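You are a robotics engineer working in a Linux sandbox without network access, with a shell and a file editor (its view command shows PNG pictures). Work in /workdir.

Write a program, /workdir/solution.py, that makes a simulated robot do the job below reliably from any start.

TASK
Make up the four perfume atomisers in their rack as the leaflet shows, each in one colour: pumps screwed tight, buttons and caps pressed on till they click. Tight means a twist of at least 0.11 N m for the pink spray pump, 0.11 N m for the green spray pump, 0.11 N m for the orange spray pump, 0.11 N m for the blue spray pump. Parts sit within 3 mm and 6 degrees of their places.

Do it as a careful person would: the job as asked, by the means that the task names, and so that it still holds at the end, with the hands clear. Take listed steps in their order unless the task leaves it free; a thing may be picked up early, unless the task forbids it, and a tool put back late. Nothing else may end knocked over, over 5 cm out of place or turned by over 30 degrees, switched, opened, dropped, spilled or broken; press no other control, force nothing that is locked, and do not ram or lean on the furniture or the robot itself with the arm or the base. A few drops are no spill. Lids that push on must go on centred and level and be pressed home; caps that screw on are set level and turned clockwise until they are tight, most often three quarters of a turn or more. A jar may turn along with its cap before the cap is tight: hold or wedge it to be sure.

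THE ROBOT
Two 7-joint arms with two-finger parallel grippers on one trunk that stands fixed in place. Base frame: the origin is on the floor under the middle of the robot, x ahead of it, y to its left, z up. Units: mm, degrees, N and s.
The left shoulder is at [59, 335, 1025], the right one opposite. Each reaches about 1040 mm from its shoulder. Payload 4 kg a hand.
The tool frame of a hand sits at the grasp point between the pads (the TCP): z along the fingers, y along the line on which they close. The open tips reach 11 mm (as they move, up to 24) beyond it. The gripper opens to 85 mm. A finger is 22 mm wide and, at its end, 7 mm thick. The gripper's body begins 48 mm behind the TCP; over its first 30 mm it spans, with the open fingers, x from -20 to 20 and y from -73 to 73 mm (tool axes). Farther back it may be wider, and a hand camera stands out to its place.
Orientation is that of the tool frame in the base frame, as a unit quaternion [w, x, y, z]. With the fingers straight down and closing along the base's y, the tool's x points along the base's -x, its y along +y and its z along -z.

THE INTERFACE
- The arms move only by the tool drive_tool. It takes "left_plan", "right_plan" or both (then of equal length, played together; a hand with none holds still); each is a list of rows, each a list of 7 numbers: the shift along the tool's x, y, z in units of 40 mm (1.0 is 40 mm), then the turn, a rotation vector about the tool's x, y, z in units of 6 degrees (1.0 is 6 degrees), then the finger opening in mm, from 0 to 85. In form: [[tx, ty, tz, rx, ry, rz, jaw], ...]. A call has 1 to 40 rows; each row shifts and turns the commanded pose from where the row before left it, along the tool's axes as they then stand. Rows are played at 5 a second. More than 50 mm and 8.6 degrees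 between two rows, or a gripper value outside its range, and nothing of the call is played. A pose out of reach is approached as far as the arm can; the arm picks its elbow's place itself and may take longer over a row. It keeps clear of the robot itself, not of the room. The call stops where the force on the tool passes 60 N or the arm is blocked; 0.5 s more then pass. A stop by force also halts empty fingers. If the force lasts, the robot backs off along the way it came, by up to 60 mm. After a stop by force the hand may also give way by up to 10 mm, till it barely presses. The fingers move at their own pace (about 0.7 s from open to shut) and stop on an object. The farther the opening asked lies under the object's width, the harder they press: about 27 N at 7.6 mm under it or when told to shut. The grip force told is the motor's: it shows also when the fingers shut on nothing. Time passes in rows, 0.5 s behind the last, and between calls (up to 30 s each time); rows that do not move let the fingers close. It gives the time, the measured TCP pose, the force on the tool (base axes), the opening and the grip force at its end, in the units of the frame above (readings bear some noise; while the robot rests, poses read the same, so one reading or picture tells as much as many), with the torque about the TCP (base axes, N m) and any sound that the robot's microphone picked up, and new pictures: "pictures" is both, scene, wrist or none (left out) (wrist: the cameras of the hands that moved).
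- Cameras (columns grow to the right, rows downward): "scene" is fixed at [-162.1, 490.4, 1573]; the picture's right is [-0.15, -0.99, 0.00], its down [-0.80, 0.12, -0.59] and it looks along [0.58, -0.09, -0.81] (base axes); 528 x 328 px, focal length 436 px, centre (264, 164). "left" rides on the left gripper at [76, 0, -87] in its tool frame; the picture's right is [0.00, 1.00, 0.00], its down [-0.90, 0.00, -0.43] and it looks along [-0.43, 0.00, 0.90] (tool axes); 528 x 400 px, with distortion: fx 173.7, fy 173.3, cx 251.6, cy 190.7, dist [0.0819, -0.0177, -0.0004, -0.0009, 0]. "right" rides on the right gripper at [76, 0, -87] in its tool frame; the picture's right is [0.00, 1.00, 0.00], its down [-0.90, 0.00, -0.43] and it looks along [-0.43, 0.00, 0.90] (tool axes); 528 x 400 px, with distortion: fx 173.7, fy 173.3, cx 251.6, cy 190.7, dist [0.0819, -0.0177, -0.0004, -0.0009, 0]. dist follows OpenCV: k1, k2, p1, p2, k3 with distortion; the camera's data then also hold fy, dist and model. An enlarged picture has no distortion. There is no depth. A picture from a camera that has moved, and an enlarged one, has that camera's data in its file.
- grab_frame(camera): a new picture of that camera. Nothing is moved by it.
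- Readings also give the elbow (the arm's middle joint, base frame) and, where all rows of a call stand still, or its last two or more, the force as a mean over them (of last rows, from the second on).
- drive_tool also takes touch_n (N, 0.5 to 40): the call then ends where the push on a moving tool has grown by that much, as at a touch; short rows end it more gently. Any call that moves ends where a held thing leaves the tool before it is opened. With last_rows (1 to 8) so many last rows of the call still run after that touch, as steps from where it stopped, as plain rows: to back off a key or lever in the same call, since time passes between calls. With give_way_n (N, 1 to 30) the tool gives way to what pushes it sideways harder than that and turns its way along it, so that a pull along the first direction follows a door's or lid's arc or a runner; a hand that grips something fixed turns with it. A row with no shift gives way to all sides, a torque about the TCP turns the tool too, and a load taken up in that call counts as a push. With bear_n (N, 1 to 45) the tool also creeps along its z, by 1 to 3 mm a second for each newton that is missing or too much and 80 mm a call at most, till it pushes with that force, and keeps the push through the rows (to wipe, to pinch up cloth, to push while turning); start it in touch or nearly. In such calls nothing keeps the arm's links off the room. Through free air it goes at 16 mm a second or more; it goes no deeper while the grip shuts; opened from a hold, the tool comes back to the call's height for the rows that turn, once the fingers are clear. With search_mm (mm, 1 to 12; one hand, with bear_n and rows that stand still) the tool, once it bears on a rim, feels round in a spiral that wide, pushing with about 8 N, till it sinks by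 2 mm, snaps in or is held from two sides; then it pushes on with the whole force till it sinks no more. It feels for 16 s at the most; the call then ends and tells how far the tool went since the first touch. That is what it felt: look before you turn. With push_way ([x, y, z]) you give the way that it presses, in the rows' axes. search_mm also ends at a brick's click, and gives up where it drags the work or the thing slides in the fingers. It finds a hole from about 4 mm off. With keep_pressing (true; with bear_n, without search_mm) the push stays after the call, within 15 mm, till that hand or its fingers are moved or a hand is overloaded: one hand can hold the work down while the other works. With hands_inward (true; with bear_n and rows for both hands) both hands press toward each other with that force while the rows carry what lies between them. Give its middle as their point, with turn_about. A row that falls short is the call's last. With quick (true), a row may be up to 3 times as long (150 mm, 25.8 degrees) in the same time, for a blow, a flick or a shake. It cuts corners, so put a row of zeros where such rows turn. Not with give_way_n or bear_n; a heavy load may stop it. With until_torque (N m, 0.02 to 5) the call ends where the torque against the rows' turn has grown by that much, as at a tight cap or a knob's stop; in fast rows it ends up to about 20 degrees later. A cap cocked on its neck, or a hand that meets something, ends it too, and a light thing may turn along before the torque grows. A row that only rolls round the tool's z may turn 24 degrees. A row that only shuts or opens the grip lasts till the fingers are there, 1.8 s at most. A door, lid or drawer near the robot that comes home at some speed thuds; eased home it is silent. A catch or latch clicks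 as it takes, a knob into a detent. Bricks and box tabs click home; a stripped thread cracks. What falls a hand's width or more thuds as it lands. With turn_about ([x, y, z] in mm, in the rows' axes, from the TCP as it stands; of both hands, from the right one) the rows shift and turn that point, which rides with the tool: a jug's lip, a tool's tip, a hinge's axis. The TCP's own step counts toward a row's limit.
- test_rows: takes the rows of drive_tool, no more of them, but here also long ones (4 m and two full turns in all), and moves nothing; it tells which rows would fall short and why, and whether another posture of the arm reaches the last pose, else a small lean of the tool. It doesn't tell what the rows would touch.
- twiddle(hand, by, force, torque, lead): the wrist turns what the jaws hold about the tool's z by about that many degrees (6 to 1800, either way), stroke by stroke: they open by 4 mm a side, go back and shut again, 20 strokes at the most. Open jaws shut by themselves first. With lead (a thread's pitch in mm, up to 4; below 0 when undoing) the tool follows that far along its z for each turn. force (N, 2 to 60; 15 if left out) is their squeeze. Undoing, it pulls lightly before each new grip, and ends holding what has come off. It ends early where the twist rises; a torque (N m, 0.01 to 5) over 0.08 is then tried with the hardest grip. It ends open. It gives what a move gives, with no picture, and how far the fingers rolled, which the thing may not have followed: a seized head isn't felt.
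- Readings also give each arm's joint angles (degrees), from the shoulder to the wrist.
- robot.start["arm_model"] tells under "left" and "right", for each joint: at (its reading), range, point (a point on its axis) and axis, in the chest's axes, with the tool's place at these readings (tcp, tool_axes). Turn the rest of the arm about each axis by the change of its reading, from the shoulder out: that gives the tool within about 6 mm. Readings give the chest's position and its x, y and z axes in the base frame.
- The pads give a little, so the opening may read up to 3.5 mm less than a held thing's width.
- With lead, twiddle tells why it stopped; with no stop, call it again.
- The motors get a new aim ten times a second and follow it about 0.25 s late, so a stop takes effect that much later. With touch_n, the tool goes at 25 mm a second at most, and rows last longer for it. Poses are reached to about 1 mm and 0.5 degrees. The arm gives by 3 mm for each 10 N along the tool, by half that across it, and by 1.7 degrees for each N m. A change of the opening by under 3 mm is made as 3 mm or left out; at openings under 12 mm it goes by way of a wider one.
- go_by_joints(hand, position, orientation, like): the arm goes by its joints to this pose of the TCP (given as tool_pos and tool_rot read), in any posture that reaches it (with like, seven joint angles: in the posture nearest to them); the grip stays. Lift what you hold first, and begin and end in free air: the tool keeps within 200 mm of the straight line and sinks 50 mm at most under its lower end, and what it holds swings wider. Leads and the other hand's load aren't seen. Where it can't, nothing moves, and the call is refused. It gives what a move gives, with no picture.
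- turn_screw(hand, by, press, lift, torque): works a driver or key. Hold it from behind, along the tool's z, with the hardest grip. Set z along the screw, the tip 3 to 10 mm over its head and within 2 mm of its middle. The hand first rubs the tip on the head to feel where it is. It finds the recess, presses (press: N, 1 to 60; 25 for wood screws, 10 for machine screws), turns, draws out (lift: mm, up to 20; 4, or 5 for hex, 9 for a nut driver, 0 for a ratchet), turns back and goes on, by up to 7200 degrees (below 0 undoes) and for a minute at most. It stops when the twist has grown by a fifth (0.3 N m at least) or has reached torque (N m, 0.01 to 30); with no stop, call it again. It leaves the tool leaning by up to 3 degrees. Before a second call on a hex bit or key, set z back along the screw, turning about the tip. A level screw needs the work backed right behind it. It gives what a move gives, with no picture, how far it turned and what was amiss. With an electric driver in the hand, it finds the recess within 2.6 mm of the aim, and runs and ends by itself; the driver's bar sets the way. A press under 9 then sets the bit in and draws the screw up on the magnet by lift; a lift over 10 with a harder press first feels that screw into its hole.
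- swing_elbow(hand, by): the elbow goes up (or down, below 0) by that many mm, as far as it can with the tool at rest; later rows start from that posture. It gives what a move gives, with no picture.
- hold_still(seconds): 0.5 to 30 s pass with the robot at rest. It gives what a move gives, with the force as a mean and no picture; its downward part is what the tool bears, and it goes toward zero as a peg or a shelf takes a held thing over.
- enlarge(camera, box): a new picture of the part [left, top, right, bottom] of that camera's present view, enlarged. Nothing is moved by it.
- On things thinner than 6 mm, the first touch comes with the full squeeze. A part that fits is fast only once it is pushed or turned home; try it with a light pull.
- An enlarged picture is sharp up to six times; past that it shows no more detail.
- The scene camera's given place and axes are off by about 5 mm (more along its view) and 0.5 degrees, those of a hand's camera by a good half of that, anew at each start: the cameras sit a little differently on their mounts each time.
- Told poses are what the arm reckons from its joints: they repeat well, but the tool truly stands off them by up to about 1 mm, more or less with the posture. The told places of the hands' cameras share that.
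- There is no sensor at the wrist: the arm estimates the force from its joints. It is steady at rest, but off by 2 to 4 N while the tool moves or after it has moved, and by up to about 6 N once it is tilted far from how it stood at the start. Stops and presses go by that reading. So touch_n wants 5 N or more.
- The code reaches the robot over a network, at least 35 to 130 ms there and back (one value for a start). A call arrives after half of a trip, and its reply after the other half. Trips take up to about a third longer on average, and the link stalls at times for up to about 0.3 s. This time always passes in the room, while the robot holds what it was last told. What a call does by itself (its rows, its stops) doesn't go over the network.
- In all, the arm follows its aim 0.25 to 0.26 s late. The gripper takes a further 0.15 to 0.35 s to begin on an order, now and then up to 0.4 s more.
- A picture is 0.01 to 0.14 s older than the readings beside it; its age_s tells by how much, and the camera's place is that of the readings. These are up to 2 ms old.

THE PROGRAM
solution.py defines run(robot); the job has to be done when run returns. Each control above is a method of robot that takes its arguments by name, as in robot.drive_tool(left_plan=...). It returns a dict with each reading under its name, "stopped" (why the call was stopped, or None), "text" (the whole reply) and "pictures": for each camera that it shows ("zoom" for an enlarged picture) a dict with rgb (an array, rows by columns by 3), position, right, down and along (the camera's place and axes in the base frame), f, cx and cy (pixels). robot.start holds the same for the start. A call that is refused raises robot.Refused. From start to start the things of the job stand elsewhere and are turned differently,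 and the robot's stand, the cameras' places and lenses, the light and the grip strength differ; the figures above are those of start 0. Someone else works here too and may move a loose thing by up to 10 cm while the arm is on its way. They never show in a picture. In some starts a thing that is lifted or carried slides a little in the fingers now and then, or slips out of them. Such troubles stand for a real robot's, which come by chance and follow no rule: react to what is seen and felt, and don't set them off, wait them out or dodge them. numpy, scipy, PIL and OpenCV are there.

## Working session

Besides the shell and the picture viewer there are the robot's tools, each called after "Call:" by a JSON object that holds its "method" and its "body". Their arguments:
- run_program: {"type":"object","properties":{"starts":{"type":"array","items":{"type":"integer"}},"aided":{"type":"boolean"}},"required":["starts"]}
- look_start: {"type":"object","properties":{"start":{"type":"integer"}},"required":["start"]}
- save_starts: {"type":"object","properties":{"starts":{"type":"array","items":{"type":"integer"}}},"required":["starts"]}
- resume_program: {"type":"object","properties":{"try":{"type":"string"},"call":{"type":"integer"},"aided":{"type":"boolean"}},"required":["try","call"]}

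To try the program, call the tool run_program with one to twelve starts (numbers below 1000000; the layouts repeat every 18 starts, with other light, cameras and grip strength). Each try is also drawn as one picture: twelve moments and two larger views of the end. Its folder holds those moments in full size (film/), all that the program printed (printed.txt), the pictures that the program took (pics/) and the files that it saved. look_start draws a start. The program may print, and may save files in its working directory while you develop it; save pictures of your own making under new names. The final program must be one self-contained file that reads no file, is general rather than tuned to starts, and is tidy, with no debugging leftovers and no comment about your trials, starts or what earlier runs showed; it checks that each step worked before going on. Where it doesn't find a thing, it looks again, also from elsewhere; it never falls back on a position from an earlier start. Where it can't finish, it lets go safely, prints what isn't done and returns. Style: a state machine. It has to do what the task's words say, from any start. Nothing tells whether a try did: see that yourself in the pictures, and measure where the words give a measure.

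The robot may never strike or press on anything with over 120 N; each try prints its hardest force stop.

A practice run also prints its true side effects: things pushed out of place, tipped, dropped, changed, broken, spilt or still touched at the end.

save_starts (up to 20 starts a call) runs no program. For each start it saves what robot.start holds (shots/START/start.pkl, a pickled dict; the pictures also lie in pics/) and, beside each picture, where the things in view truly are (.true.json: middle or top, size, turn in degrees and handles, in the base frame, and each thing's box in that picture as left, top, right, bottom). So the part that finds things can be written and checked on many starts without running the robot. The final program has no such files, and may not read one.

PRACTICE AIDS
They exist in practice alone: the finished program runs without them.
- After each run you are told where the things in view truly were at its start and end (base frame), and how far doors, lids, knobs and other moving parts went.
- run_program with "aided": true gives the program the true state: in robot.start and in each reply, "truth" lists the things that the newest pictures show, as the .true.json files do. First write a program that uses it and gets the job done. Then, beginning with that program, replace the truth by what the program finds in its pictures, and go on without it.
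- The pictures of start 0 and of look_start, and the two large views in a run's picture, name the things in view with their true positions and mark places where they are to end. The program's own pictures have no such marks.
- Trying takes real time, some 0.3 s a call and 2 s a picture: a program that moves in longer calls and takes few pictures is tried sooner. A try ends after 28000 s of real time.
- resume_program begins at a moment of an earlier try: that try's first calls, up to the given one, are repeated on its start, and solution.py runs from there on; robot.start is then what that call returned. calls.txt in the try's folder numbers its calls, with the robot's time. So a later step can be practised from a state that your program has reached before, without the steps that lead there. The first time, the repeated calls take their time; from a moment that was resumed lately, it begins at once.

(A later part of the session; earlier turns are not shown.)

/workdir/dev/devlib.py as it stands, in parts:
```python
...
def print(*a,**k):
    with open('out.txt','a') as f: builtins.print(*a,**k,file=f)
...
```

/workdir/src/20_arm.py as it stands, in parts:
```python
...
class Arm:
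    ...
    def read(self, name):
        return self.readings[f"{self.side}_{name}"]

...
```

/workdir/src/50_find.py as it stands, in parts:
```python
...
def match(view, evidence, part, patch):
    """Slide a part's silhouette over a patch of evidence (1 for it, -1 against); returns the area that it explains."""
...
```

```bash
cd /workdir; cat dev/full.py; cat dev/devlib.py
```

```text
TN={'vial':'perfume vial','pump':'spray pump','button':'spray button','cap':'atomiser cap'}
KNOWN={}; T0=time.time()
_c2=Arm.call
def _c3(self,control,**a):
    r=_c2(self,control,**a)
    for t in r.get('truth') or []: KNOWN[t['name']]=t
    return r
Arm.call=_c3
def tr(colour,kind):
    t=KNOWN.get(f'{colour} {TN[kind.name]}')
    return None if t is None else (t['centre'],t['yaw'],t['tilt'])
def desc(p):
    if p is None: return 'None'
    return f"{p} mid{p.middle} st{p.stance} yaw{heading(p.pose[:3,0]):.0f} top{heading(p.pose[:3,2]):.0f} sc{p.score:.2f} d{p.detail:.1f} faced={p.faced} TRUE {tr(p.colour,p.kind)}"
def wrap_state(name):
    f=getattr(Job,name)
    def g(self):
        if name!='choose':
            tag(f"{name}_{self.step.colour}_{self.step.kind.name}")
            print(f"== {name} {self.step.colour} {self.step.kind.name} t={self.arms[0].readings.get('t')} wall={time.time()-T0:.0f}")
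        r=f(self)
        if name in('seek','face','check'): print('   ->',desc(self.part))
        if name=='survey':
            for p in self.bench.loose: print('     ',desc(p))
        if name=='measure_rack':
            print('   board',self.bench.pose[:3,3],heading(self.bench.pose[:3,0]),self.bench.colours)
        if name=='check':
            dump()
            if DEV.get('until') and DEV['until'](self): raise KeyboardInterrupt
        return r
    setattr(Job,name,g)
for s in State: wrap_state(s.name.lower())
import inspect
def spy(name,fmt,owner=None,only=None):
    f=globals()[name] if owner is None else getattr(owner,name)
    def g(*a,**k):
        t0=time.process_time(); r=f(*a,**k)
        caller=inspect.stack(0)[1].function
        if only is None or only(caller): print(f"    [{name}<{caller}]",fmt(r,*a,**k),f"cpu{time.process_time()-t0:.1f}" if time.process_time()-t0>0.5 else '')
        return r
    if owner is None: globals()[name]=g
    else: setattr(owner,name,g)
def dpose(a,b):
    return f"d{a[:3,3]-b[:3,3]} r{rotation_vector(a@inverse(b))}"
spy('fit',lambda r,v,s,p,*a,**k:f"sup {r[1]:.2f} {dpose(r[0],p)}",only=lambda c:c not in('settle','locate','<genexpr>'))
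spy('settle',lambda r,v,p,*a,**k:f"sup {r:.2f} {desc(p)}",only=lambda c:c!='explain')
spy('slide_onto_edges',lambda r,v,s,p,*a,**k:dpose(r,p),only=lambda c:c!='locate')
spy('colour_share',lambda r,*a:f"{r:.2f}",only=lambda c:c!='take_in')
spy('camera_offset',lambda r,v:f"{r}")
spy('take_in',lambda r,*a:'')
spy('find_mark',lambda r,v,p,t:f"{r} of {t if len(t)<5 else len(t)} str {np.array([label_strength(v,p.pose@turn('z',a)) for a in t]) if p.kind is VIAL else max([nozzle_strength(v,p.colour,p.pose@turn('z',a)) for a in t],default=0)}")
spy('locate_stack',lambda r,v,ps,b:f"sup {r[1]:.2f} n{len(ps)} top{ps[-1].pose[2,3]:.1f} {dpose(r[0]@ps[0].pose,ps[0].pose)}")
spy('fault_seen',lambda r,*a:f"{r}",Job)
spy('feed',lambda r,j:f"{r} TRUE {[tr(j.step.colour,k) for k in KINDS[:KINDS.index(j.step.kind)+1]][-2:]}",Job)
spy('seen_in_hand',lambda r,v,k,h:f"change {(r-h)[:3,3]} rot{rotation_vector(r@inverse(h))} mid{apply(v.tool@r,[0,0,k.height/2])}")
spy('plan',lambda t,*a:f"{t.arm.side} pick{np.round(hand_angles(t.pick))} put{np.round(hand_angles(t.put))} final={t.final} open{t.opening} cost{t.cost:.0f} goal{t.goal[:3,3]} held{t.held[:3,3]}",Planner)
spy('wrench',lambda t,*a:f"{t[0].side} {np.round(hand_angles(t[1]))} stroke {t[2]}",Planner)
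spy('sight_pocket',lambda r,j,*a:f"d{r[:3,3]}",Job)
spy('check_hold',lambda r,j:f"held{j.transfer.held[:3,3]} TRUE {tr(j.step.colour,j.step.kind)}",Job)
def run(robot):
    for t in robot.start.get('truth') or []: KNOWN[t['name']]=t
    try: Job(robot).run()
    except KeyboardInterrupt: pass
    except Exception: print(traceback.format_exc()); builtins.print(traceback.format_exc())
    dump()
    builtins.print(''.join(l for l in open('out.txt') if re.match(r'[a-zA-Z]',l)))
import re
_rec=Job.recover
def _guard(self):
    DEV['rec']=DEV.get('rec',0)+1
    if DEV['rec']>12 or self.arms[0].readings.get('t',0)>2300: raise KeyboardInterrupt
    return _rec(self)
Job.recover=_guard

# ======== dev only
import builtins, pickle, time, traceback
np.set_printoptions(precision=2, suppress=True, linewidth=200)
LOG=[]; DEV={'tag':'','truth':None,'n':0}
def print(*a,**k):
    with open('out.txt','a') as f: builtins.print(*a,**k,file=f)
def tag(t): DEV['tag']=t
_call=Arm.call
def _devcall(self,control,**a):
    t0=time.time()
    r=_call(self,control,**a); DEV['n']+=1
    if r.get('truth'): DEV['truth']=r['truth']
    if control=='enlarge':
        p=dict(r['pictures']['zoom']); p.pop('rgb')
        LOG.append(dict(pic=p,n=DEV['n'],tag=DEV['tag'],side=self.side,tool=self.pose,gap=self.gap,err=self.camera_error.copy(),truth=r.get('truth'),joints=self.joints))
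        print(f"  #{DEV['n']} pic{len(LOG)} {DEV['tag']}")
    else:
        e=inverse(self.aim)@self.pose
        opt={k:v for k,v in a.items() if not k.endswith('_plan') and k not in('position','orientation','like','hand')}
        n=len(a.get(self.side+'_plan',[]))
        lines=[l for l in r['text'].splitlines() if not l.startswith(('left_','right_','chest','t:','left joints','right joints'))]
        print(f"  #{DEV['n']} {control[:5]} {self.side[0]} n{n} t={r.get('t')} p",self.pose[:3,3],'e',self.pose[:3,3]-self.aim[:3,3],'F',np.array(self.read('ft_force')),'T',np.array(self.read('ft_torque')),'g',self.gap,self.read('grasp_force'),'q',self.joints.round().astype(int),opt or '',lines or '')
    return r
Arm.call=_devcall
def dump(): pickle.dump(LOG,open('log.pkl','wb'))
def truth_of(robot):
    return {t['name']:t for t in robot.start.get('truth',[])}
def true_board(T):
    po=np.array(T['orange spray pump']['centre']); a=T['orange spray pump']['yaw']
    c=apply(shift(*po)@turn('z',a),[-178,-20,0]); l=turn('z',-a)[:3,:3]@c
    l[0]=round(l[0]/50)*50; l[1]=686+round((l[1]-686)/50)*50; l[2]=758
    return turn('z',a)@shift(*l)
```

```bash
cd /workdir; cat src/50_find.py; cat src/35_fit.py
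```

```text
# ---------------------------------------------------------------- finding the rack

def blobs(view, mask, z):
    """The patches of a mask: for each its pixels, its place at the height z and its area in square mm."""
    count, labels, stats, centres = cv2.connectedComponentsWithStats(mask.astype(np.uint8))
    for k in range(1, count):
        if stats[k, cv2.CC_STAT_AREA] >= 10:
            point = view.on_level(centres[k], z)
            yield labels == k, point, stats[k, cv2.CC_STAT_AREA] / view.scale(point) ** 2


def dot_colours(view, pose):
    """The colours of the rack's dots from left to right, or None if they don't all show."""
    ring = np.array([toward(angle) for angle in range(0, 360, 30)])
    shown = np.zeros((len(DOTS), len(COLOURS)))
    for i, dot in enumerate(DOTS):
        inside, around = (apply(pose, radius * ring + [dot.x, dot.y, dot.top]) for radius in (4.0, 11.0))
        step = np.median(view.at(view.contrast, inside), axis=0) - np.median(view.at(view.contrast, around), axis=0)
        if view.sees(view.project(inside)).all() and np.linalg.norm(step) > 0.08:
            shown[i] = [view.at(view.tint(colour), inside).mean() for colour in COLOURS]
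    order = max(itertools.permutations(range(len(COLOURS))), key=lambda order: shown[range(len(DOTS)), order].sum())
    return [list(COLOURS)[k] for k in order] if shown[range(len(DOTS)), order].min() > 0.4 else None


def guess_racks(view):
    """Poses of the board that put a row of colour dots on dark wood, each with a score."""
    z = USUAL_BOARD_HEIGHT + RACK.top
    dots = [point for colour in COLOURS for _, point, area in blobs(view, view.tint(colour, True) > 0.5, z)
            if 40 < area < 320 and 350 < np.linalg.norm(point[:2]) < 1000]
    hue, saturation, _ = view.tones
    wood = ((np.abs(wrap(hue - 15.0)) < 25.0) & (saturation > 0.15) & (saturation < 0.65)).astype(np.float32)
    top = np.vstack([grid((-128, 128), (y, y), (RACK.top, RACK.top), 16.0) for y in (-2, 18, 60)])
    for (a, b), (left, right) in itertools.product(itertools.permutations(dots, 2), itertools.combinations(POCKETS, 2)):
        if abs(apart(a, b) / (right - left) - 1) < 0.1 and toward(heading(b - a) + 90.0) @ a > 0:
            pose = shift(*(a + b) / 2) @ turn("z", heading(b - a)) @ shift(-(left + right) / 2, -DOT_Y, -RACK.top)
            points = apply(pose, top)
            wooden = np.mean(view.at(wood, points) * view.sees(view.project(points)))
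            found = sum(any(apart(apply(pose, [x, DOT_Y, 0]), dot) < 8 for dot in dots) for x in POCKETS)
            if found >= 3 and wooden > 0.5:
                yield found + 2 * wooden + (right - left) / 1000, pose


# ---------------------------------------------------------------- finding parts

def ways_to_rest(bench, view, pixel, area):
    """Each kind and stance of a part that could show at this pixel with this area, with poses to try."""
    for kind, ground in itertools.product(KINDS, GROUNDS):
        if ground is STAND or ground in FLOORS:
            stances = [UPRIGHT] if kind is (PUMP if ground is STAND else VIAL) else []
        else:
            stances = [LYING] if kind is PUMP else [UPRIGHT, LYING]
        for stance in stances if area > 0.5 * kind.radius * kind.height else []:
            point = view.on_level(pixel, bench.height(ground) + (kind.radius if stance == LYING else kind.height / 2))
            if bench.ground(point) is ground:
                if stance == LYING:
                    yaws = range(0, 180 if len(kind.coloured) == 1 else 360, 15)
                else:
                    yaws = range(0, 90, 10) if kind is VIAL else [0]
                yield kind, [resting(kind, stance, bench.under(point), yaw) for yaw in yaws]


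def match(view, evidence, part, patch):
    """Slide a part's silhouette over a patch of evidence (1 for it, -1 against); returns the area that it explains."""
    rim = max(2, round(2.5 * view.scale(part.middle)))
    pixels = [view.project(cloud) for cloud in part.clouds]
    corner = np.floor(np.vstack(pixels).min(axis=0)) - rim - 1
    size = (np.ceil(np.vstack(pixels).max(axis=0)) - corner + rim + 2).astype(int)
    fine = np.zeros(3 * size[::-1], np.uint8)
    for outline in pixels:
        corners = cv2.convexHull(((outline - corner) * 3 + 1).astype(np.float32))
        cv2.fillConvexPoly(fine, np.round(corners * 16).astype(np.int32), 255, shift=4)
    inside = cv2.resize(fine, tuple(size), interpolation=cv2.INTER_AREA).astype(np.float32) / 255
    left, top, width, height = patch
    first = np.minimum([left, top], [left + width, top + height] - size) - rim
    extent = np.maximum([left + width, top + height], np.array([left, top]) + size) + rim - first
    window = cv2.warpAffine(evidence, np.float32([[1, 0, -first[0]], [0, 1, -first[1]]]), tuple(extent))
    gains = (cv2.matchTemplate(window, inside, cv2.TM_CCORR)
             - cv2.matchTemplate(np.maximum(window, 0), grown(inside, rim) - inside, cv2.TM_CCORR))
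    _, gain, _, place = cv2.minMaxLoc(gains)
    middle = part.middle
    part.pose = shift(*(view.on_level(view.project(middle) + first + place - corner, middle[2]) - middle)) @ part.pose
    return gain


def settle(view, part, blockers=(), reaches=(2.0, 1.2, 0.7, 0.5)):
    """Move a resting part onto its edges; returns the share of its outline that lies on an edge."""
    turns = part.kind is VIAL or part.stance == LYING
    part.pose, support = fit(view, part.kind.coloured, part.pose, shift(*part.middle), [4, 4, 0, 0, 0, 10 * turns],
                             reaches, blockers)
    return support


def is_hollow(view, part):
    """Whether the upper end of a standing button or cap shows the rim of an opening."""
    centre = np.append(part.middle[:2], part.middle[2] + part.kind.height / 2)
    radii = np.arange(0.5, part.kind.radius - 1.0, 0.15)
    rays = np.array([toward(angle) for angle in range(0, 360, 10)])
    profile = view.sample(view.contrast, view.project(centre + radii[:, None] * rays[:, None]))
    steps = np.linalg.norm(gaussian_filter1d(profile, 1.5, axis=1, order=1), axis=2)
    return np.median(maximum_filter1d(steps, 5, axis=1)[:, 4:-6], axis=0).max() > 0.03


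def explain(view, bench, colour, evidence, patch, point, area):
    """The part that best explains a patch of colour, or None."""
    box = cv2.boundingRect(patch.astype(np.uint8))
    gains = {}
    for kind, poses in ways_to_rest(bench, view, view.project(point), area):
        tries = [Part(colour, kind, pose, detail=view.scale(point)) for pose in poses]
        gain, part = max(((match(view, evidence, part, box), part) for part in tries), key=lambda pair: pair[0])
        if not hidden(part.middle[None], view.eye, [(STAND, bench.pose), (RACK, bench.pose)], -2.0)[0]:
            gains[part] = gain
    best = max(gains.values(), default=0.0)
    rivals = [part for part, gain in gains.items() if gain > max(0.6 * best, 0.0)]
    for part in rivals:
        support = settle(view, part)
        filled = np.maximum(evidence, 0)[view.paint(part.clouds) > 0]
        part.score = (gains[part] / best * filled.sum() / max(len(filled), 1) + support) / 2
        part.score += (0.1 * (part.kind is PUMP) if part.stance == UPRIGHT else -0.15 / part.detail)
    return max(rivals, key=lambda part: part.score, default=None)


def spot_parts(view, bench):
    """The loose parts that a view shows."""
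    margin = 3.0 * view.f / (view.eye[2] - bench.pose[2, 3])
    known = [cloud for part in bench.fitted for cloud in part.clouds] + [apply(bench.pose, dot.cloud) for dot in DOTS]
    free = 1 - (view.paint(known, 1.5 * margin) | grown(view.fingers, 2))
    wood = view.paint([apply(bench.pose, solid.cloud) for solid in (RACK, STAND, *BATTENS)], 2 * margin)
    wood |= view.paint([apply(bench.pose, BOARD.cloud)], 2 * margin) - shrunk(
        view.paint([apply(bench.pose, BOARD.cloud[BOARD.cloud[:, 2] == BOARD.top])]), margin)
    tints = {colour: view.tint(colour, wood) for colour in COLOURS}
    plain = 1 - np.minimum(sum(tints.values()) + view.glare, 1.0)
    parts = []
    for colour, tint in tints.items():
        evidence = (tint - 0.6 * plain) * free
        for _ in range(2):
            for patch, point, area in list(blobs(view, evidence > 0, bench.pose[2, 3] + 15.0)):
                part = None
                if 50 < area < 6000 and bench.covers(point):
                    part = explain(view, bench, colour, evidence, patch, point, area)
                if part is None or part.score < 0.4:
                    evidence[patch] = 0
                    continue
                evidence[view.paint(part.clouds, 2.5 * view.scale(point)) > 0] = 0
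                outline = np.vstack(part.clouds)
                if view.sees(view.project(outline), 0).all() and view.at(view.fingers, outline).mean() < 0.05:
                    if part.kind in (BUTTON, CAP) and part.stance == UPRIGHT and part.detail > 3 and is_hollow(view, part):
                        part.pose = reversed_pose(part)
                    parts.append(part)
    return sorted(parts, key=lambda part: part.score)


def colour_share(view, part):
    """How much of a part's silhouette shows its colour, or glare; 1 if the view doesn't show that place."""
    silhouette = (view.paint(part.clouds) > 0) & (view.fingers == 0)
    if not view.sees(view.project(np.vstack(part.clouds))).all() or not silhouette.any():
        return 1.0
    return np.maximum(view.tint(part.colour), 0.5 * view.glare)[silhouette].mean()


def found_again(view, part, blockers):
    """A part as a new view shows it, close to where it was."""
    seen = replace(part, pose=slide_onto_edges(view, part.kind.coloured, part.pose, 4.5, blockers))
    if settle(view, seen, blockers) < 0.35 or colour_share(view, seen) < 0.4:
        raise Setback("it is no longer where it was")
    return seen


def take_in(view, bench):
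    """Bring the bench's list of loose parts up to date with a view."""
    for part in list(bench.loose):
        if colour_share(view, part) < 0.15 and not hidden(part.middle[None], view.eye, bench.obstacles([part]), 2.0)[0]:
            bench.forget(part)
    for part in spot_parts(view, bench):
        bench.note(part)


# ---------------------------------------------------------------- labels and nozzles

def open_sides(part, eye, turns, bodies):
    """Of these turns of a standing part about its axis, those at which an eye would see its mark."""
    normals = np.array([toward(heading(-part.pose[:3, 1]) + angle) for angle in turns])
    points = apply(part.pose, [0, 0, part.kind.mark[0]]) + part.kind.radius * normals
    seen = ((normals * unit(eye - points)).sum(axis=1) > 0.3) & ~hidden(points, eye, bodies, 0.5 * part.kind.mark[1])
    return [angle for angle, shows in zip(turns, seen) if shows]


def label_strength(view, pose):
    """From 0 to 1, how clearly a vial at this pose shows lettering on its front."""
    z, half = VIAL.mark
    face = grid((-half, half), (-VIAL.radius,) * 2, (z - half, z + half), 0.5)
    level = view.at(view.contrast[..., 0], apply(pose, face)).reshape(math.isqrt(len(face)), -1)
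    ink = cv2.morphologyEx(level, cv2.MORPH_BLACKHAT, np.ones((9, 9), np.uint8))
    return float(ramp(np.percentile(ink, 90), 0.015, 0.115))


def nozzle_strength(view, colour, pose):
    """From 0 to 1, how much colour is missing where the white nozzle of a button at this pose would be."""
    hue, saturation, _ = view.tones
    purity = (saturation * np.cos(np.radians(hue - COLOURS[colour][0]))).astype(np.float32)
    z, half = BUTTON.mark
    nozzle = grid((-half, half), (-BUTTON.radius,) * 2, (z - half, z + half), half / 2)
    usual = max(np.median(view.at(purity, apply(pose, nozzle - 4.2 * UP))), 0.1)
    return float(np.clip(1 - view.at(purity, apply(pose, nozzle)).mean() / usual, 0, 1))


def find_mark(view, part, turns):
    """The turn of a standing part about its axis that puts its front where the view shows its mark, or None."""
    poses = [part.pose @ turn("z", angle) for angle in turns]
    strengths = np.array([label_strength(view, pose) if part.kind is VIAL else nozzle_strength(view, part.colour, pose)
                          for pose in poses])
    if strengths.max(initial=0.0) < 0.45:
        return None
    offsets = wrap(np.array(turns) - turns[strengths.argmax()])
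    weights = np.maximum(strengths - 0.5 * strengths.max(), 0) * (np.abs(offsets) < 30)
    return turns[strengths.argmax()] + np.average(offsets, weights=weights)


def points_backward(view, part):
    """Whether a lying button's nozzle, which is nearer its top, shows near the end that was taken for its bottom."""
    def palest(pose):
        return max(nozzle_strength(view, part.colour, pose @ turn("z", angle)) for angle in range(0, 360, 10)
                   if -(pose @ turn("z", angle))[2, 1] > 0.3)
    return palest(reversed_pose(part)) > palest(part.pose)


# ---------------------------------------------------------------- fitting models to pictures

def hidden(points, eye, bodies, margin):
    """Which points lie behind one of the bodies, given as (solid, pose) pairs."""
    steps = np.concatenate([np.arange(1.5, 30.0, 1.5), np.arange(30.0, 130.0, 3.0)])
    rays = points[:, None] + unit(eye - points)[:, None] * steps[:, None]
    covered = np.zeros(len(points), bool)
    for solid, pose in bodies:
        covered |= solid.distance(apply(inverse(pose), rays)).min(axis=1) < margin
    return covered


def contour(view, solids, pose, blockers=()):
    """The visible outline of a thing: points in space and their normals in the picture."""
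    outlines = []
    for solid in solids:
        points, normals = view.outline(apply(pose, solid.cloud), int(np.clip(12 * math.sqrt(solid.half_x), 24, 100)))
        others = [(other, pose) for other in solids if other is not solid and other.top > other.bottom]
        in_hand = apply(inverse(view.tool), points)
        between_fingers = (np.abs(in_hand[:, 1]) < view.gap / 2 + 2.0) & (np.linalg.norm(in_hand, axis=1) < 70.0)
        keep = view.sees(view.project(points), 5.0) & (between_fingers | (view.at(view.fingers, points) == 0))
        keep &= ~hidden(points, view.eye, others, 0.1) & ~hidden(points, view.eye, blockers, 1.0)
        outlines.append((points[keep], normals[keep]))
    return tuple(np.vstack(pieces) for pieces in zip(*outlines))


def solve_edges(view, points, normals, offsets, weights, frame, prior, spread, tolerance):
    """The small move, in `frame`, that puts model points on their edges; `prior` is the move made so far."""
    local = apply(inverse(frame), points)
    pixels = view.project(points)
    jacobian = np.column_stack([
        ((view.project(apply(frame @ twist(0.01 * axis), local)) - pixels) * normals).sum(axis=1) / 0.01
        for axis in np.eye(6)])
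    stiffness = 1.0 / np.maximum(spread, 1e-3) ** 2
    move = np.zeros(6)
    for width in (4, 2, 1, 1, 1):
        weight = weights / (1 + ((offsets - jacobian @ move) / (width * tolerance)) ** 2) / 2.0 ** 2
        move = np.linalg.solve((jacobian.T * weight) @ jacobian + np.diag(stiffness),
                               (jacobian.T * weight) @ offsets - stiffness * prior)
    return move, offsets - jacobian @ move


def slide_onto_edges(view, solids, pose, reach, blockers=()):
    """The pose, moved level by up to `reach`, at which most of the outline lies on strong edges."""
    points, normals = contour(view, solids, pose, blockers)
    if len(points) < 12:
        return pose
    middle = points.mean(axis=0)
    span = math.ceil(reach * view.scale(middle))
    padded = np.pad(cv2.GaussianBlur(view.contrast, (0, 0), 0.25 * view.scale(middle)),
                    ((span, span), (span, span), (0, 0)), mode="edge")
    slope_y, slope_x = np.gradient(padded, axis=(0, 1))
    votes = np.zeros((2 * span + 1, 2 * span + 1))
    for (u, v), (nx, ny) in zip(np.round(view.project(points)).astype(int), normals):
        window = np.s_[v:v + 2 * span + 1, u:u + 2 * span + 1]
        votes += np.sqrt(np.linalg.norm(slope_x[window] * nx + slope_y[window] * ny, axis=2))
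    step = np.array(np.unravel_index(votes.argmax(), votes.shape))[::-1] - span
    return shift(*(view.on_level(view.project(middle) + step, middle[2]) - middle)) @ pose


def fit(view, solids, pose, frame, spread, reaches=(2.0, 1.2, 0.7, 0.5), blockers=()):
    """Move a model onto its edges, within `spread` along and about the axes of `frame`.

    Returns the pose and the share of the outline that lies on an edge.
    """
    scale, total, support = view.scale(frame[:3, 3]), np.zeros(6), 0.0
    for reach in reaches:
        points, normals = contour(view, solids, pose, blockers)
        if len(points) < 12:
            return pose, 0.0
        offsets, strengths = view.edges(view.project(points), normals, max(reach * scale, 2.0))
        weights = np.minimum(strengths / 0.015, 1.0)
        move, misses = solve_edges(view, points, normals, offsets, weights, frame, total, spread,
                                   max(0.5, reach * scale / 6))
        total += move
        pose = frame @ twist(move) @ inverse(frame) @ pose
        support = float(np.mean(weights * (np.abs(misses) < max(1.0, 0.3 * scale))))
    return pose, support


def locate(view, solids, pose, blockers):
    """The level move that puts a standing thing on its edges, and the share of its outline that lies on one."""
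    middle = apply(pose, np.vstack([solid.cloud for solid in solids]).mean(axis=0))
    seen = slide_onto_edges(view, solids, pose, 6.0, blockers)
    seen, support = fit(view, solids, seen, shift(*middle), [3, 3, 0, 0, 0, 0.5], blockers=blockers)
    return seen @ inverse(pose), support


def locate_stack(view, parts, blockers):
    """The same for parts that stand on one another."""
    base = parts[0].pose
    solids = [solid.raised(part.pose[2, 3] - base[2, 3]) for part in parts for solid in part.kind.shown]
    return locate(view, solids, base, blockers)


def seen_in_hand(view, kind, held):
    """A held part's pose in the tool frame. It counts as sunk or tilted only where that matches clearly better."""
    frame = hand_pose(apply(view.tool, [0, 0, PINCH]), hand_angles(view.tool)[0], 0.0)

    def best_fit(drops, tilts):
        spread = [1.5, 0.5, 3.0 * any(drops), 0.0, 6.0 * any(tilts), 0.5]
        starts = [frame @ twist([0, 0, drop, 0, tilt, 0]) @ inverse(frame) @ view.tool @ held
                  for drop, tilt in itertools.product(drops, tilts)]
        return max((fit(view, kind.shown, start, frame, spread, (3.0, 2.0, 1.2, 0.7, 0.5)) for start in starts),
                   key=lambda found: found[1])

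    fits = [best_fit([0], [0]), best_fit([0, 5, 10], [0]), best_fit([0, 5, 10], [0, -12, 12, -24, 24])]
    enough = max(max(support for _, support in fits) - 0.22, 0.45)
    return next((inverse(view.tool) @ pose for pose, support in fits if support >= enough), held)


def camera_offset(view):
    """How far the hand's camera sits from its given place, from the open finger tips; None if they are unclear."""
    offset, scale, darkness = np.zeros(3), view.scale(view.tool[:3, 3]), -view.contrast[..., 0]
    for reach in (4.0, 2.5, 1.2, 0.6, 0.6):
        outlines = [view.outline(apply(view.tool, cloud + offset), 120) for cloud in pad_clouds(view.gap)]
        points, normals = (np.vstack(pieces) for pieces in zip(*outlines))
        x, y, z = (apply(inverse(view.tool), points) - offset - [0, 0, tip_reach(view.gap)]).T
        keep = (z > -6) | ((np.abs(y) < view.gap / 2 + 0.1) & (x < 0) & (z > -33))
        keep &= view.sees(view.project(points), 5)
        offsets, strengths = view.edges(view.project(points[keep]), normals[keep], reach * scale, darkness)
        weights = np.minimum(strengths / 0.02, 1.0)
        move, misses = solve_edges(view, points[keep], normals[keep], offsets, weights, view.tool,
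                                   np.r_[offset, 0, 0, 0], [3, 3, 3, 0, 0, 0], max(0.5, reach * scale / 6))
        offset += move[:3]
    return -offset if np.mean(weights * (np.abs(misses) < 0.8)) > 0.75 else None
```

```bash
cd /workdir; cat > dev/yaw.py <<'E'
import re,sys,glob
for d in sorted(glob.glob(sys.argv[1])):
    L=open(d+'/out.txt').read().splitlines()
    board=[l for l in L if l.startswith('   board')][-1]
    by=float(re.search(r'\] (\S+) \[',board).group(1))
    print(d,'board %.1f'%by)
    st=None; out={}
    for l in L:
        m=re.match(r'== (\w+) (\w+) (\w+) t=',l)
        if m: st=m.groups()
        if not st: continue
        o=out.setdefault(st[1],[])
        if st[2]=='button':
            if l.startswith('   ->') and st[0] in('face',):
                m=re.search(r'st(\S+) yaw(\S+) .*faced=(\w+) TRUE \(.*\], (\S+), (\S+)\)',l)
                if m: o.append('face[st%s %s%s/%s]'%(m[1],m[2],'F' if m[3]=='True' else '',m[4]))
            if '[check_hold' in l:
                m=re.search(r'TRUE \(.*\], (\S+), (\S+)\)',l); o.append('%s:hold %s/t%s'%(st[0][:3],m[1],m[2]))
            if '[feed' in l:
                m=re.findall(r'\], (\S+), (\S+)\)',l); o.append('fed %s'%m[-1][0])
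            if l.startswith('   ->') and st[0]=='check':
                m=re.search(r'TRUE \(.*\], (\S+), (\S+)\)',l); o.append('CHECK %s'%m[1])
    for c,o in out.items(): print('   ',c,' '.join(o))
E
python3 dev/yaw.py 'runs/016_*'
```

```text
runs/016_start10 board -134.8
    pink face[st0 -43F/-40.0] ins:hold -132.0/t0 fed -132.0 CHECK -132.0
    green face[st0 77F/72.0] ins:hold -140.0/t0 fed -140.0 CHECK -140.0
    orange face[st0 30F/29.0] ins:hold -136.0/t1 fed -136.0 CHECK -136.0
    blue face[st0 -72F/-69.0] ins:hold -131.0/t1 fed -131.0 CHECK -131.0
runs/016_start11 board -89.9
    pink face[st0 0/88.0] face[st0 0/96.0] set:hold -6.0/t1 face[st0 -6F/-6.0] ins:hold -89.0/t0 fed -89.0 CHECK -89.0
    green face[st0 32F/30.0] set:hold -91.0/t0 face[st0 -90F/-91.0] ins:hold -91.0/t1 fed -91.0 CHECK -91.0
    orange face[st0 151F/150.0] ins:hold -92.0/t1 fed -94.0 CHECK -94.0
    blue face[st0 -73F/-73.0] ins:hold -90.0/t1 fed -90.0 CHECK -89.0
runs/016_start12 board -90.1
    pink face[st0 -56F/-54.0] ins:hold -88.0/t0 fed -88.0 CHECK -87.0
    green face[st0 -130F/-132.0] ins:hold -93.0/t0 fed -93.0 CHECK -93.0
    orange face[st0 -86F/-84.0] ins:hold -88.0/t0 fed -88.0 CHECK -88.0
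    blue face[st0 -81F/-80.0] ins:hold -89.0/t0 fed -89.0 CHECK -88.0
runs/016_start17 board -135.1
    pink face[st0 23F/26.0] ins:hold -132.0/t1 fed -132.0 CHECK -131.0
    green face[st0 -6F/-7.0] ins:hold -137.0/t0 fed -136.0 CHECK -136.0
    orange face[st0 27F/33.0] ins:hold -129.0/t0 fed -129.0 CHECK -129.0
    blue face[st0 171F/168.0] face[st0 -165F/-166.0] ins:hold -137.0/t0 fed -137.0 CHECK -136.0
runs/016_start4 board -90.2
    pink face[st0 106F/103.0] ins:hold -93.0/t2 fed -93.0 CHECK -93.0
    green face[st0 -2F/-2.0] ins:hold -93.0/t0 fed -93.0 CHECK -93.0
    orange face[st0 -121F/-118.0] ins:hold -87.0/t0 fed -87.0 CHECK -87.0
    blue face[st0 -139F/-137.0] ins:hold -88.0/t0 fed -88.0 CHECK -87.0
runs/016_start6 board -134.6
    pink face[st0 -98F/-100.0] ins:hold -137.0/t0 fed -137.0 CHECK -137.0
    green face[st0 3F/2.0] ins:hold -136.0/t2 fed -136.0 CHECK -135.0
    orange face[st0 117F/120.0] ins:hold -132.0/t0 fed -132.0 CHECK -132.0
    blue face[st0 97F/98.0] ins:hold -134.0/t0 fed -134.0 CHECK -134.0
runs/016_start7 board -89.7
    pink face[st0 145F/144.0] ins:hold -91.0/t1 fed -91.0 CHECK -90.0
    green face[st0 -21F/-21.0] ins:hold -89.0/t1 fed -89.0 CHECK -88.0
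    orange face[st0 -156F/-155.0] ins:hold -88.0/t0 fed -88.0 CHECK -88.0
    blue face[st0 166F/163.0] ins:hold -92.0/t0 fed -92.0 CHECK -92.0
runs/016_start8 board -89.8
    pink face[st0 37F/37.0] ins:hold -89.0/t1 fed -90.0 CHECK -90.0
    green face[st0 -8F/-7.0] ins:hold -88.0/t0 fed -88.0 CHECK -88.0
    orange face[st90 13/98.0] set:hold -140.0/t15 face[st0 -141F/-139.0] face[st0 -139F/-138.0] ins:hold -90.0/t0 fed -90.0 CHECK -90.0
    blue face[st0 174F/173.0] set:hold -92.0/t1 face[st0 -92F/-92.0] ins:hold -90.0/t0 fed -90.0 CHECK -89.0
```

```bash
cd /workdir; cat src/10_base.py src/15_shapes.py
```

```text
"""Make up four perfume atomisers in their rack: vials, then pumps, then buttons, then caps.

Units are mm, degrees and newtons. A pose is a 4 x 4 matrix in the robot's base frame.
"""
import itertools
import math
from collections import Counter
from dataclasses import dataclass, replace
from enum import Enum, auto
from functools import cached_property, lru_cache

import cv2
import numpy as np
from scipy.ndimage import gaussian_filter1d, maximum_filter1d
from scipy.spatial.transform import Rotation

UP = np.array([0.0, 0.0, 1.0])


class Setback(Exception):
    """A step did not work; the state machine decides how to go on."""


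TROUBLES = (Setback, ValueError, cv2.error)    # the last two can come from a picture that shows nothing of use


# ---------------------------------------------------------------- geometry

def shift(x=0.0, y=0.0, z=0.0):
    pose = np.eye(4)
    pose[:3, 3] = x, y, z
    return pose


def turn(axis, degrees):
    i, j = {"x": (1, 2), "y": (2, 0), "z": (0, 1)}[axis]
    c, s = math.cos(math.radians(degrees)), math.sin(math.radians(degrees))
    pose = np.eye(4)
    pose[i, i], pose[i, j], pose[j, i], pose[j, j] = c, -s, s, c
    return pose


def twist(move):
    """The pose for three shifts and a rotation vector."""
    pose = shift(*move[:3])
    pose[:3, :3] = cv2.Rodrigues(np.radians(np.asarray(move[3:6], float)))[0]
    return pose


def inverse(pose):
    result = np.eye(4)
    result[:3, :3] = pose[:3, :3].T
    result[:3, 3] = -pose[:3, :3].T @ pose[:3, 3]
    return result


def apply(pose, points):
    return np.asarray(points, float) @ pose[:3, :3].T + pose[:3, 3]


def rotation_vector(matrix):
    return np.degrees(Rotation.from_matrix(matrix[:3, :3]).as_rotvec())


def unit(vectors):
    vectors = np.asarray(vectors, float)
    return vectors / np.maximum(np.linalg.norm(vectors, axis=-1, keepdims=True), 1e-9)


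def heading(vector):
    return math.degrees(math.atan2(vector[1], vector[0]))


def toward(degrees):
    return np.array([math.cos(math.radians(degrees)), math.sin(math.radians(degrees)), 0.0])


def wrap(degrees):
    return (degrees + 180.0) % 360.0 - 180.0


def angle_between(a, b):
    return math.degrees(math.acos(np.clip(unit(a) @ unit(b), -1.0, 1.0)))


def apart(a, b):
    """The level distance between two points."""
    return math.hypot(a[0] - b[0], a[1] - b[1])


def lifted(pose, height):
    return shift(z=height) @ pose


def at_height(pose, z):
    return lifted(pose, z - pose[2, 3])


def turned_about(point, degrees, pose):
    """The pose after a turn about the upright line through a point."""
    return shift(*point) @ turn("z", degrees) @ shift(*-point) @ pose


def hand_pose(point, yaw, lean):
    """Fingers down, camera toward `yaw`; `lean` swings the fingers toward `yaw` and the camera up."""
    return shift(*point) @ turn("z", yaw) @ turn("x", 180) @ turn("y", lean)


def hand_angles(pose):
    """The yaw and the lean of a hand."""
    yaw = heading(pose[:3, 1]) + 90.0
    return yaw, math.degrees(math.atan2(pose[:3, 2] @ toward(yaw), -pose[2, 2]))


def between(start, end, step=30.0, spin=0.0):
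    """Evenly spaced poses from after `start` up to `end`, which turn by `spin` about the vertical on the way."""
    offset = end[:3, 3] - start[:3, 3]
    tilt = rotation_vector(inverse(start) @ turn("z", -spin) @ end)
    count = max(1, math.ceil(max(np.linalg.norm(offset) / step, math.hypot(spin, *tilt) / 7.5) - 1e-6))
    return [shift(*(offset * share)) @ turned_about(start[:3, 3], spin * share, start) @ twist([0, 0, 0, *(tilt * share)])
            for share in np.arange(1, count + 1) / count]


# ---------------------------------------------------------------- shapes

@dataclass(eq=False)
class Solid:
    """A prism along z with a rounded rectangle for its section and bevelled ends."""

    half_x: float
    half_y: float
    corner: float
    bottom: float
    top: float
    bevel: float = 0.0
    x: float = 0.0
    y: float = 0.0

    def __post_init__(self):
        angles = np.radians(np.arange(0, 360, 10) + 5.0)
        outward = np.column_stack([np.cos(angles), np.sin(angles)])
        core = np.sign(outward) * [self.half_x - self.corner, self.half_y - self.corner] + [self.x, self.y]
        rings = ((self.bottom, self.bevel), (self.bottom + self.bevel, 0.0),
                 (self.top - self.bevel, 0.0), (self.top, self.bevel))
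        self.cloud = np.vstack([np.column_stack([core + outward * (self.corner - inset), np.full(len(core), z)])
                                for z, inset in rings])
        self.corners = np.array(list(itertools.product(*zip(self.cloud.min(axis=0), self.cloud.max(axis=0)))))

    def raised(self, height):
        return replace(self, bottom=self.bottom + height, top=self.top + height)

    def side_distance(self, points):
        flat = np.abs(points[..., :2] - [self.x, self.y]) - [self.half_x - self.corner, self.half_y - self.corner]
        return np.linalg.norm(np.maximum(flat, 0), axis=-1) + np.minimum(flat.max(axis=-1), 0) - self.corner

    def distance(self, points):
        """Signed distance of points that are given in the solid's frame."""
        side = self.side_distance(points)
        end = np.abs(points[..., 2] - (self.top + self.bottom) / 2) - (self.top - self.bottom) / 2
        return np.hypot(np.maximum(side, 0), np.maximum(end, 0)) + np.minimum(np.maximum(side, end), 0)


def cylinder(radius, bottom, top, bevel=0.0, x=0.0, y=0.0):
    return Solid(radius, radius, radius, bottom, top, bevel, x, y)


def block(half_x, half_y, bottom, top, x=0.0, y=0.0):
    return Solid(half_x, half_y, 0.5, bottom, top, 0.0, x, y)


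@dataclass(eq=False)
class Kind:
    """A kind of part. Its origin lies in the middle of its bottom, its front faces -y."""

    name: str
    coloured: list
    white: list
    pinch: float          # the height at which the fingers take it
    seat: float           # the height, over the vial's bottom, at which it ends
    meets: float          # how far over its seat it first meets what takes it
    fits: float           # how far over its seat the close fit begins
    rests: float = 0.0    # how far over its seat it rests until it is fastened
    mark: tuple = ()      # height and half size of the label or nozzle on its front

    @property
    def solids(self):
        return self.coloured + self.white

    @property
    def radius(self):
        return self.coloured[0].half_x

    @property
    def height(self):
        return self.coloured[-1].top

    @cached_property
    def cloud(self):
        return np.vstack([solid.cloud for solid in self.solids])

    @property
    def shown(self):
        """The solids that show well in a picture."""
        return self.coloured + self.white[:1]

    @property
    def overhead(self):
        """A height over its seat at which it passes its like in the other pockets."""
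        return max(np.ptp(self.cloud[:, 2]) + 18.0, self.meets + 30.0)


VIAL = Kind("vial", [Solid(13.9, 13.9, 2.0, 0.0, 50.3, 2.0), cylinder(8.5, 50.3, 60.0, 0.3)], [],
            pinch=40.0, seat=0.0, meets=18.0, fits=18.0, mark=(33.5, 7.5))
PUMP = Kind("pump", [cylinder(12.5, 0.0, 15.0, 1.0), cylinder(9.0, 15.0, 23.0, 0.5)],
            [cylinder(2.0, 23.0, 31.0, 0.4), cylinder(3.0, -10.0, 0.0), cylinder(1.5, -40.0, -10.0)],
            pinch=10.0, seat=50.3, meets=49.7, fits=9.7, rests=5.7)
BUTTON = Kind("button", [cylinder(6.35, 0.0, 11.0, 0.8)], [],
              pinch=9.0, seat=75.0, meets=6.3, fits=6.3, rests=1.0, mark=(7.7, 0.7))
CAP = Kind("cap", [cylinder(12.4, 0.0, 27.0, 0.8)], [],
           pinch=18.0, seat=65.3, meets=20.7, fits=8.0, rests=2.0)
KINDS = (VIAL, PUMP, BUTTON, CAP)    # in the leaflet's order
UPRIGHT, LYING, INVERTED = 0, 90, 180    # a part's stance is the angle of its axis from the vertical


@dataclass(eq=False)
class Part:
    colour: str
    kind: Kind
    pose: np.ndarray
    score: float = 1.0       # how well it matched the picture
    detail: float = 0.0      # the pixels for each millimetre in that picture
    faced: bool = False      # whether the pose tells where its front is

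    def __str__(self):
        return f"{self.colour} {self.kind.name}"

    @property
    def middle(self):
        return apply(self.pose, [0, 0, self.kind.height / 2])

    @property
    def stance(self):
        return 90 * round(angle_between(self.pose[:3, 2], UP) / 90)

    @property
    def bodies(self):
        return [(solid, self.pose) for solid in self.kind.solids]

    @property
    def clouds(self):
        return [apply(self.pose, solid.cloud) for solid in self.kind.coloured]


def resting(kind, stance, point, yaw):
    """The pose of a part that rests on a point; if it lies, its top points toward `yaw`."""
    height = kind.radius if stance == LYING else kind.height / 2
    return shift(*point) @ shift(z=height) @ turn("z", yaw) @ turn("y", stance) @ shift(z=-kind.height / 2)


def reversed_pose(part):
    """The pose at which a part fills the same space with its ends swapped."""
    return part.pose @ shift(z=part.kind.height) @ turn("x", 180)


CAMERA = shift(76, 0, -87) @ turn("y", -25.5) @ turn("z", 90)    # in the tool frame
PAD = Solid(11.0, 19.0, 5.0, 0.0, 6.5)
PINCH = 16.0    # how far beyond the tool's centre the pads take a part
OPEN = 85.0


def tip_reach(gap):
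    """How far the finger tips stand beyond the tool's centre at this opening."""
    return math.sqrt(57.5 ** 2 - (gap / 2 - 5.7) ** 2) - 33.0


def pad_clouds(gap):
    x, along, out = PAD.cloud.T
    return [np.column_stack([x, side * (gap / 2 + out), along - PAD.half_y + tip_reach(gap)]) for side in (1, -1)]


def finger_sections(gap):
    """Sections of a finger from its tip to the gripper's body: half width, inner y, outer y and z."""
    half, tip = gap / 2, tip_reach(gap)
    return np.array([(11, half, half + 7.5, tip), (11, half, half + 8, tip - 5), (12, half, half + 15, tip - 7),
                     (12, half, half + 15, tip - 35), (17, half, half + 32, tip - 39),
                     (20, max(half - 15, 0), half / 3 + 60, -47), (20, 0, half / 3 + 60, -48), (20, 0, 73, -80)])


def finger_clouds(gap):
    """Convex pieces, in the tool frame, that cover the fingers."""
    rings = [np.array([[x, y, z] for x in (-width, width) for y in (inner, outer)])
             for width, inner, outer, z in finger_sections(gap)]
    return [np.vstack(pair) * [1, side, 1] for pair in zip(rings, rings[1:]) for side in (1, -1)]


def grid(xs, ys, zs, spacing):
    """Points that fill a box which is given by three ranges."""
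    axes = [np.linspace(low, high, math.ceil(abs(high - low) / spacing) + 1) for low, high in (xs, ys, zs)]
    return np.array(list(itertools.product(*axes)))


@lru_cache(maxsize=None)
def hand_cloud(gap):
    """Points, in the tool frame, on everything of a hand that could hit something."""
    pieces, sections = [], finger_sections(gap)
    for near, far in zip(sections, sections[1:]):
        for width, inner, outer, z in np.linspace(near, far, math.ceil((near[3] - far[3]) / 9), endpoint=False):
            pieces += [grid((-width, width), (side * inner, side * outer), (z, z), 11.0) for side in (1, -1)]
    pieces += [grid((40, 104), (-17, 17), (-80, -118), 13.0), grid((-55, -30), (-17, 17), (-78, -118), 13.0)]
    for radius, z in [(41, -80), (41, -98), (41, -120)] + [(55, z) for z in range(-150, -380, -25)]:
        pieces.append(np.array([radius * toward(angle) + [0, 0, z] for angle in range(0, 360, 20)]))
    return np.vstack(pieces)
```

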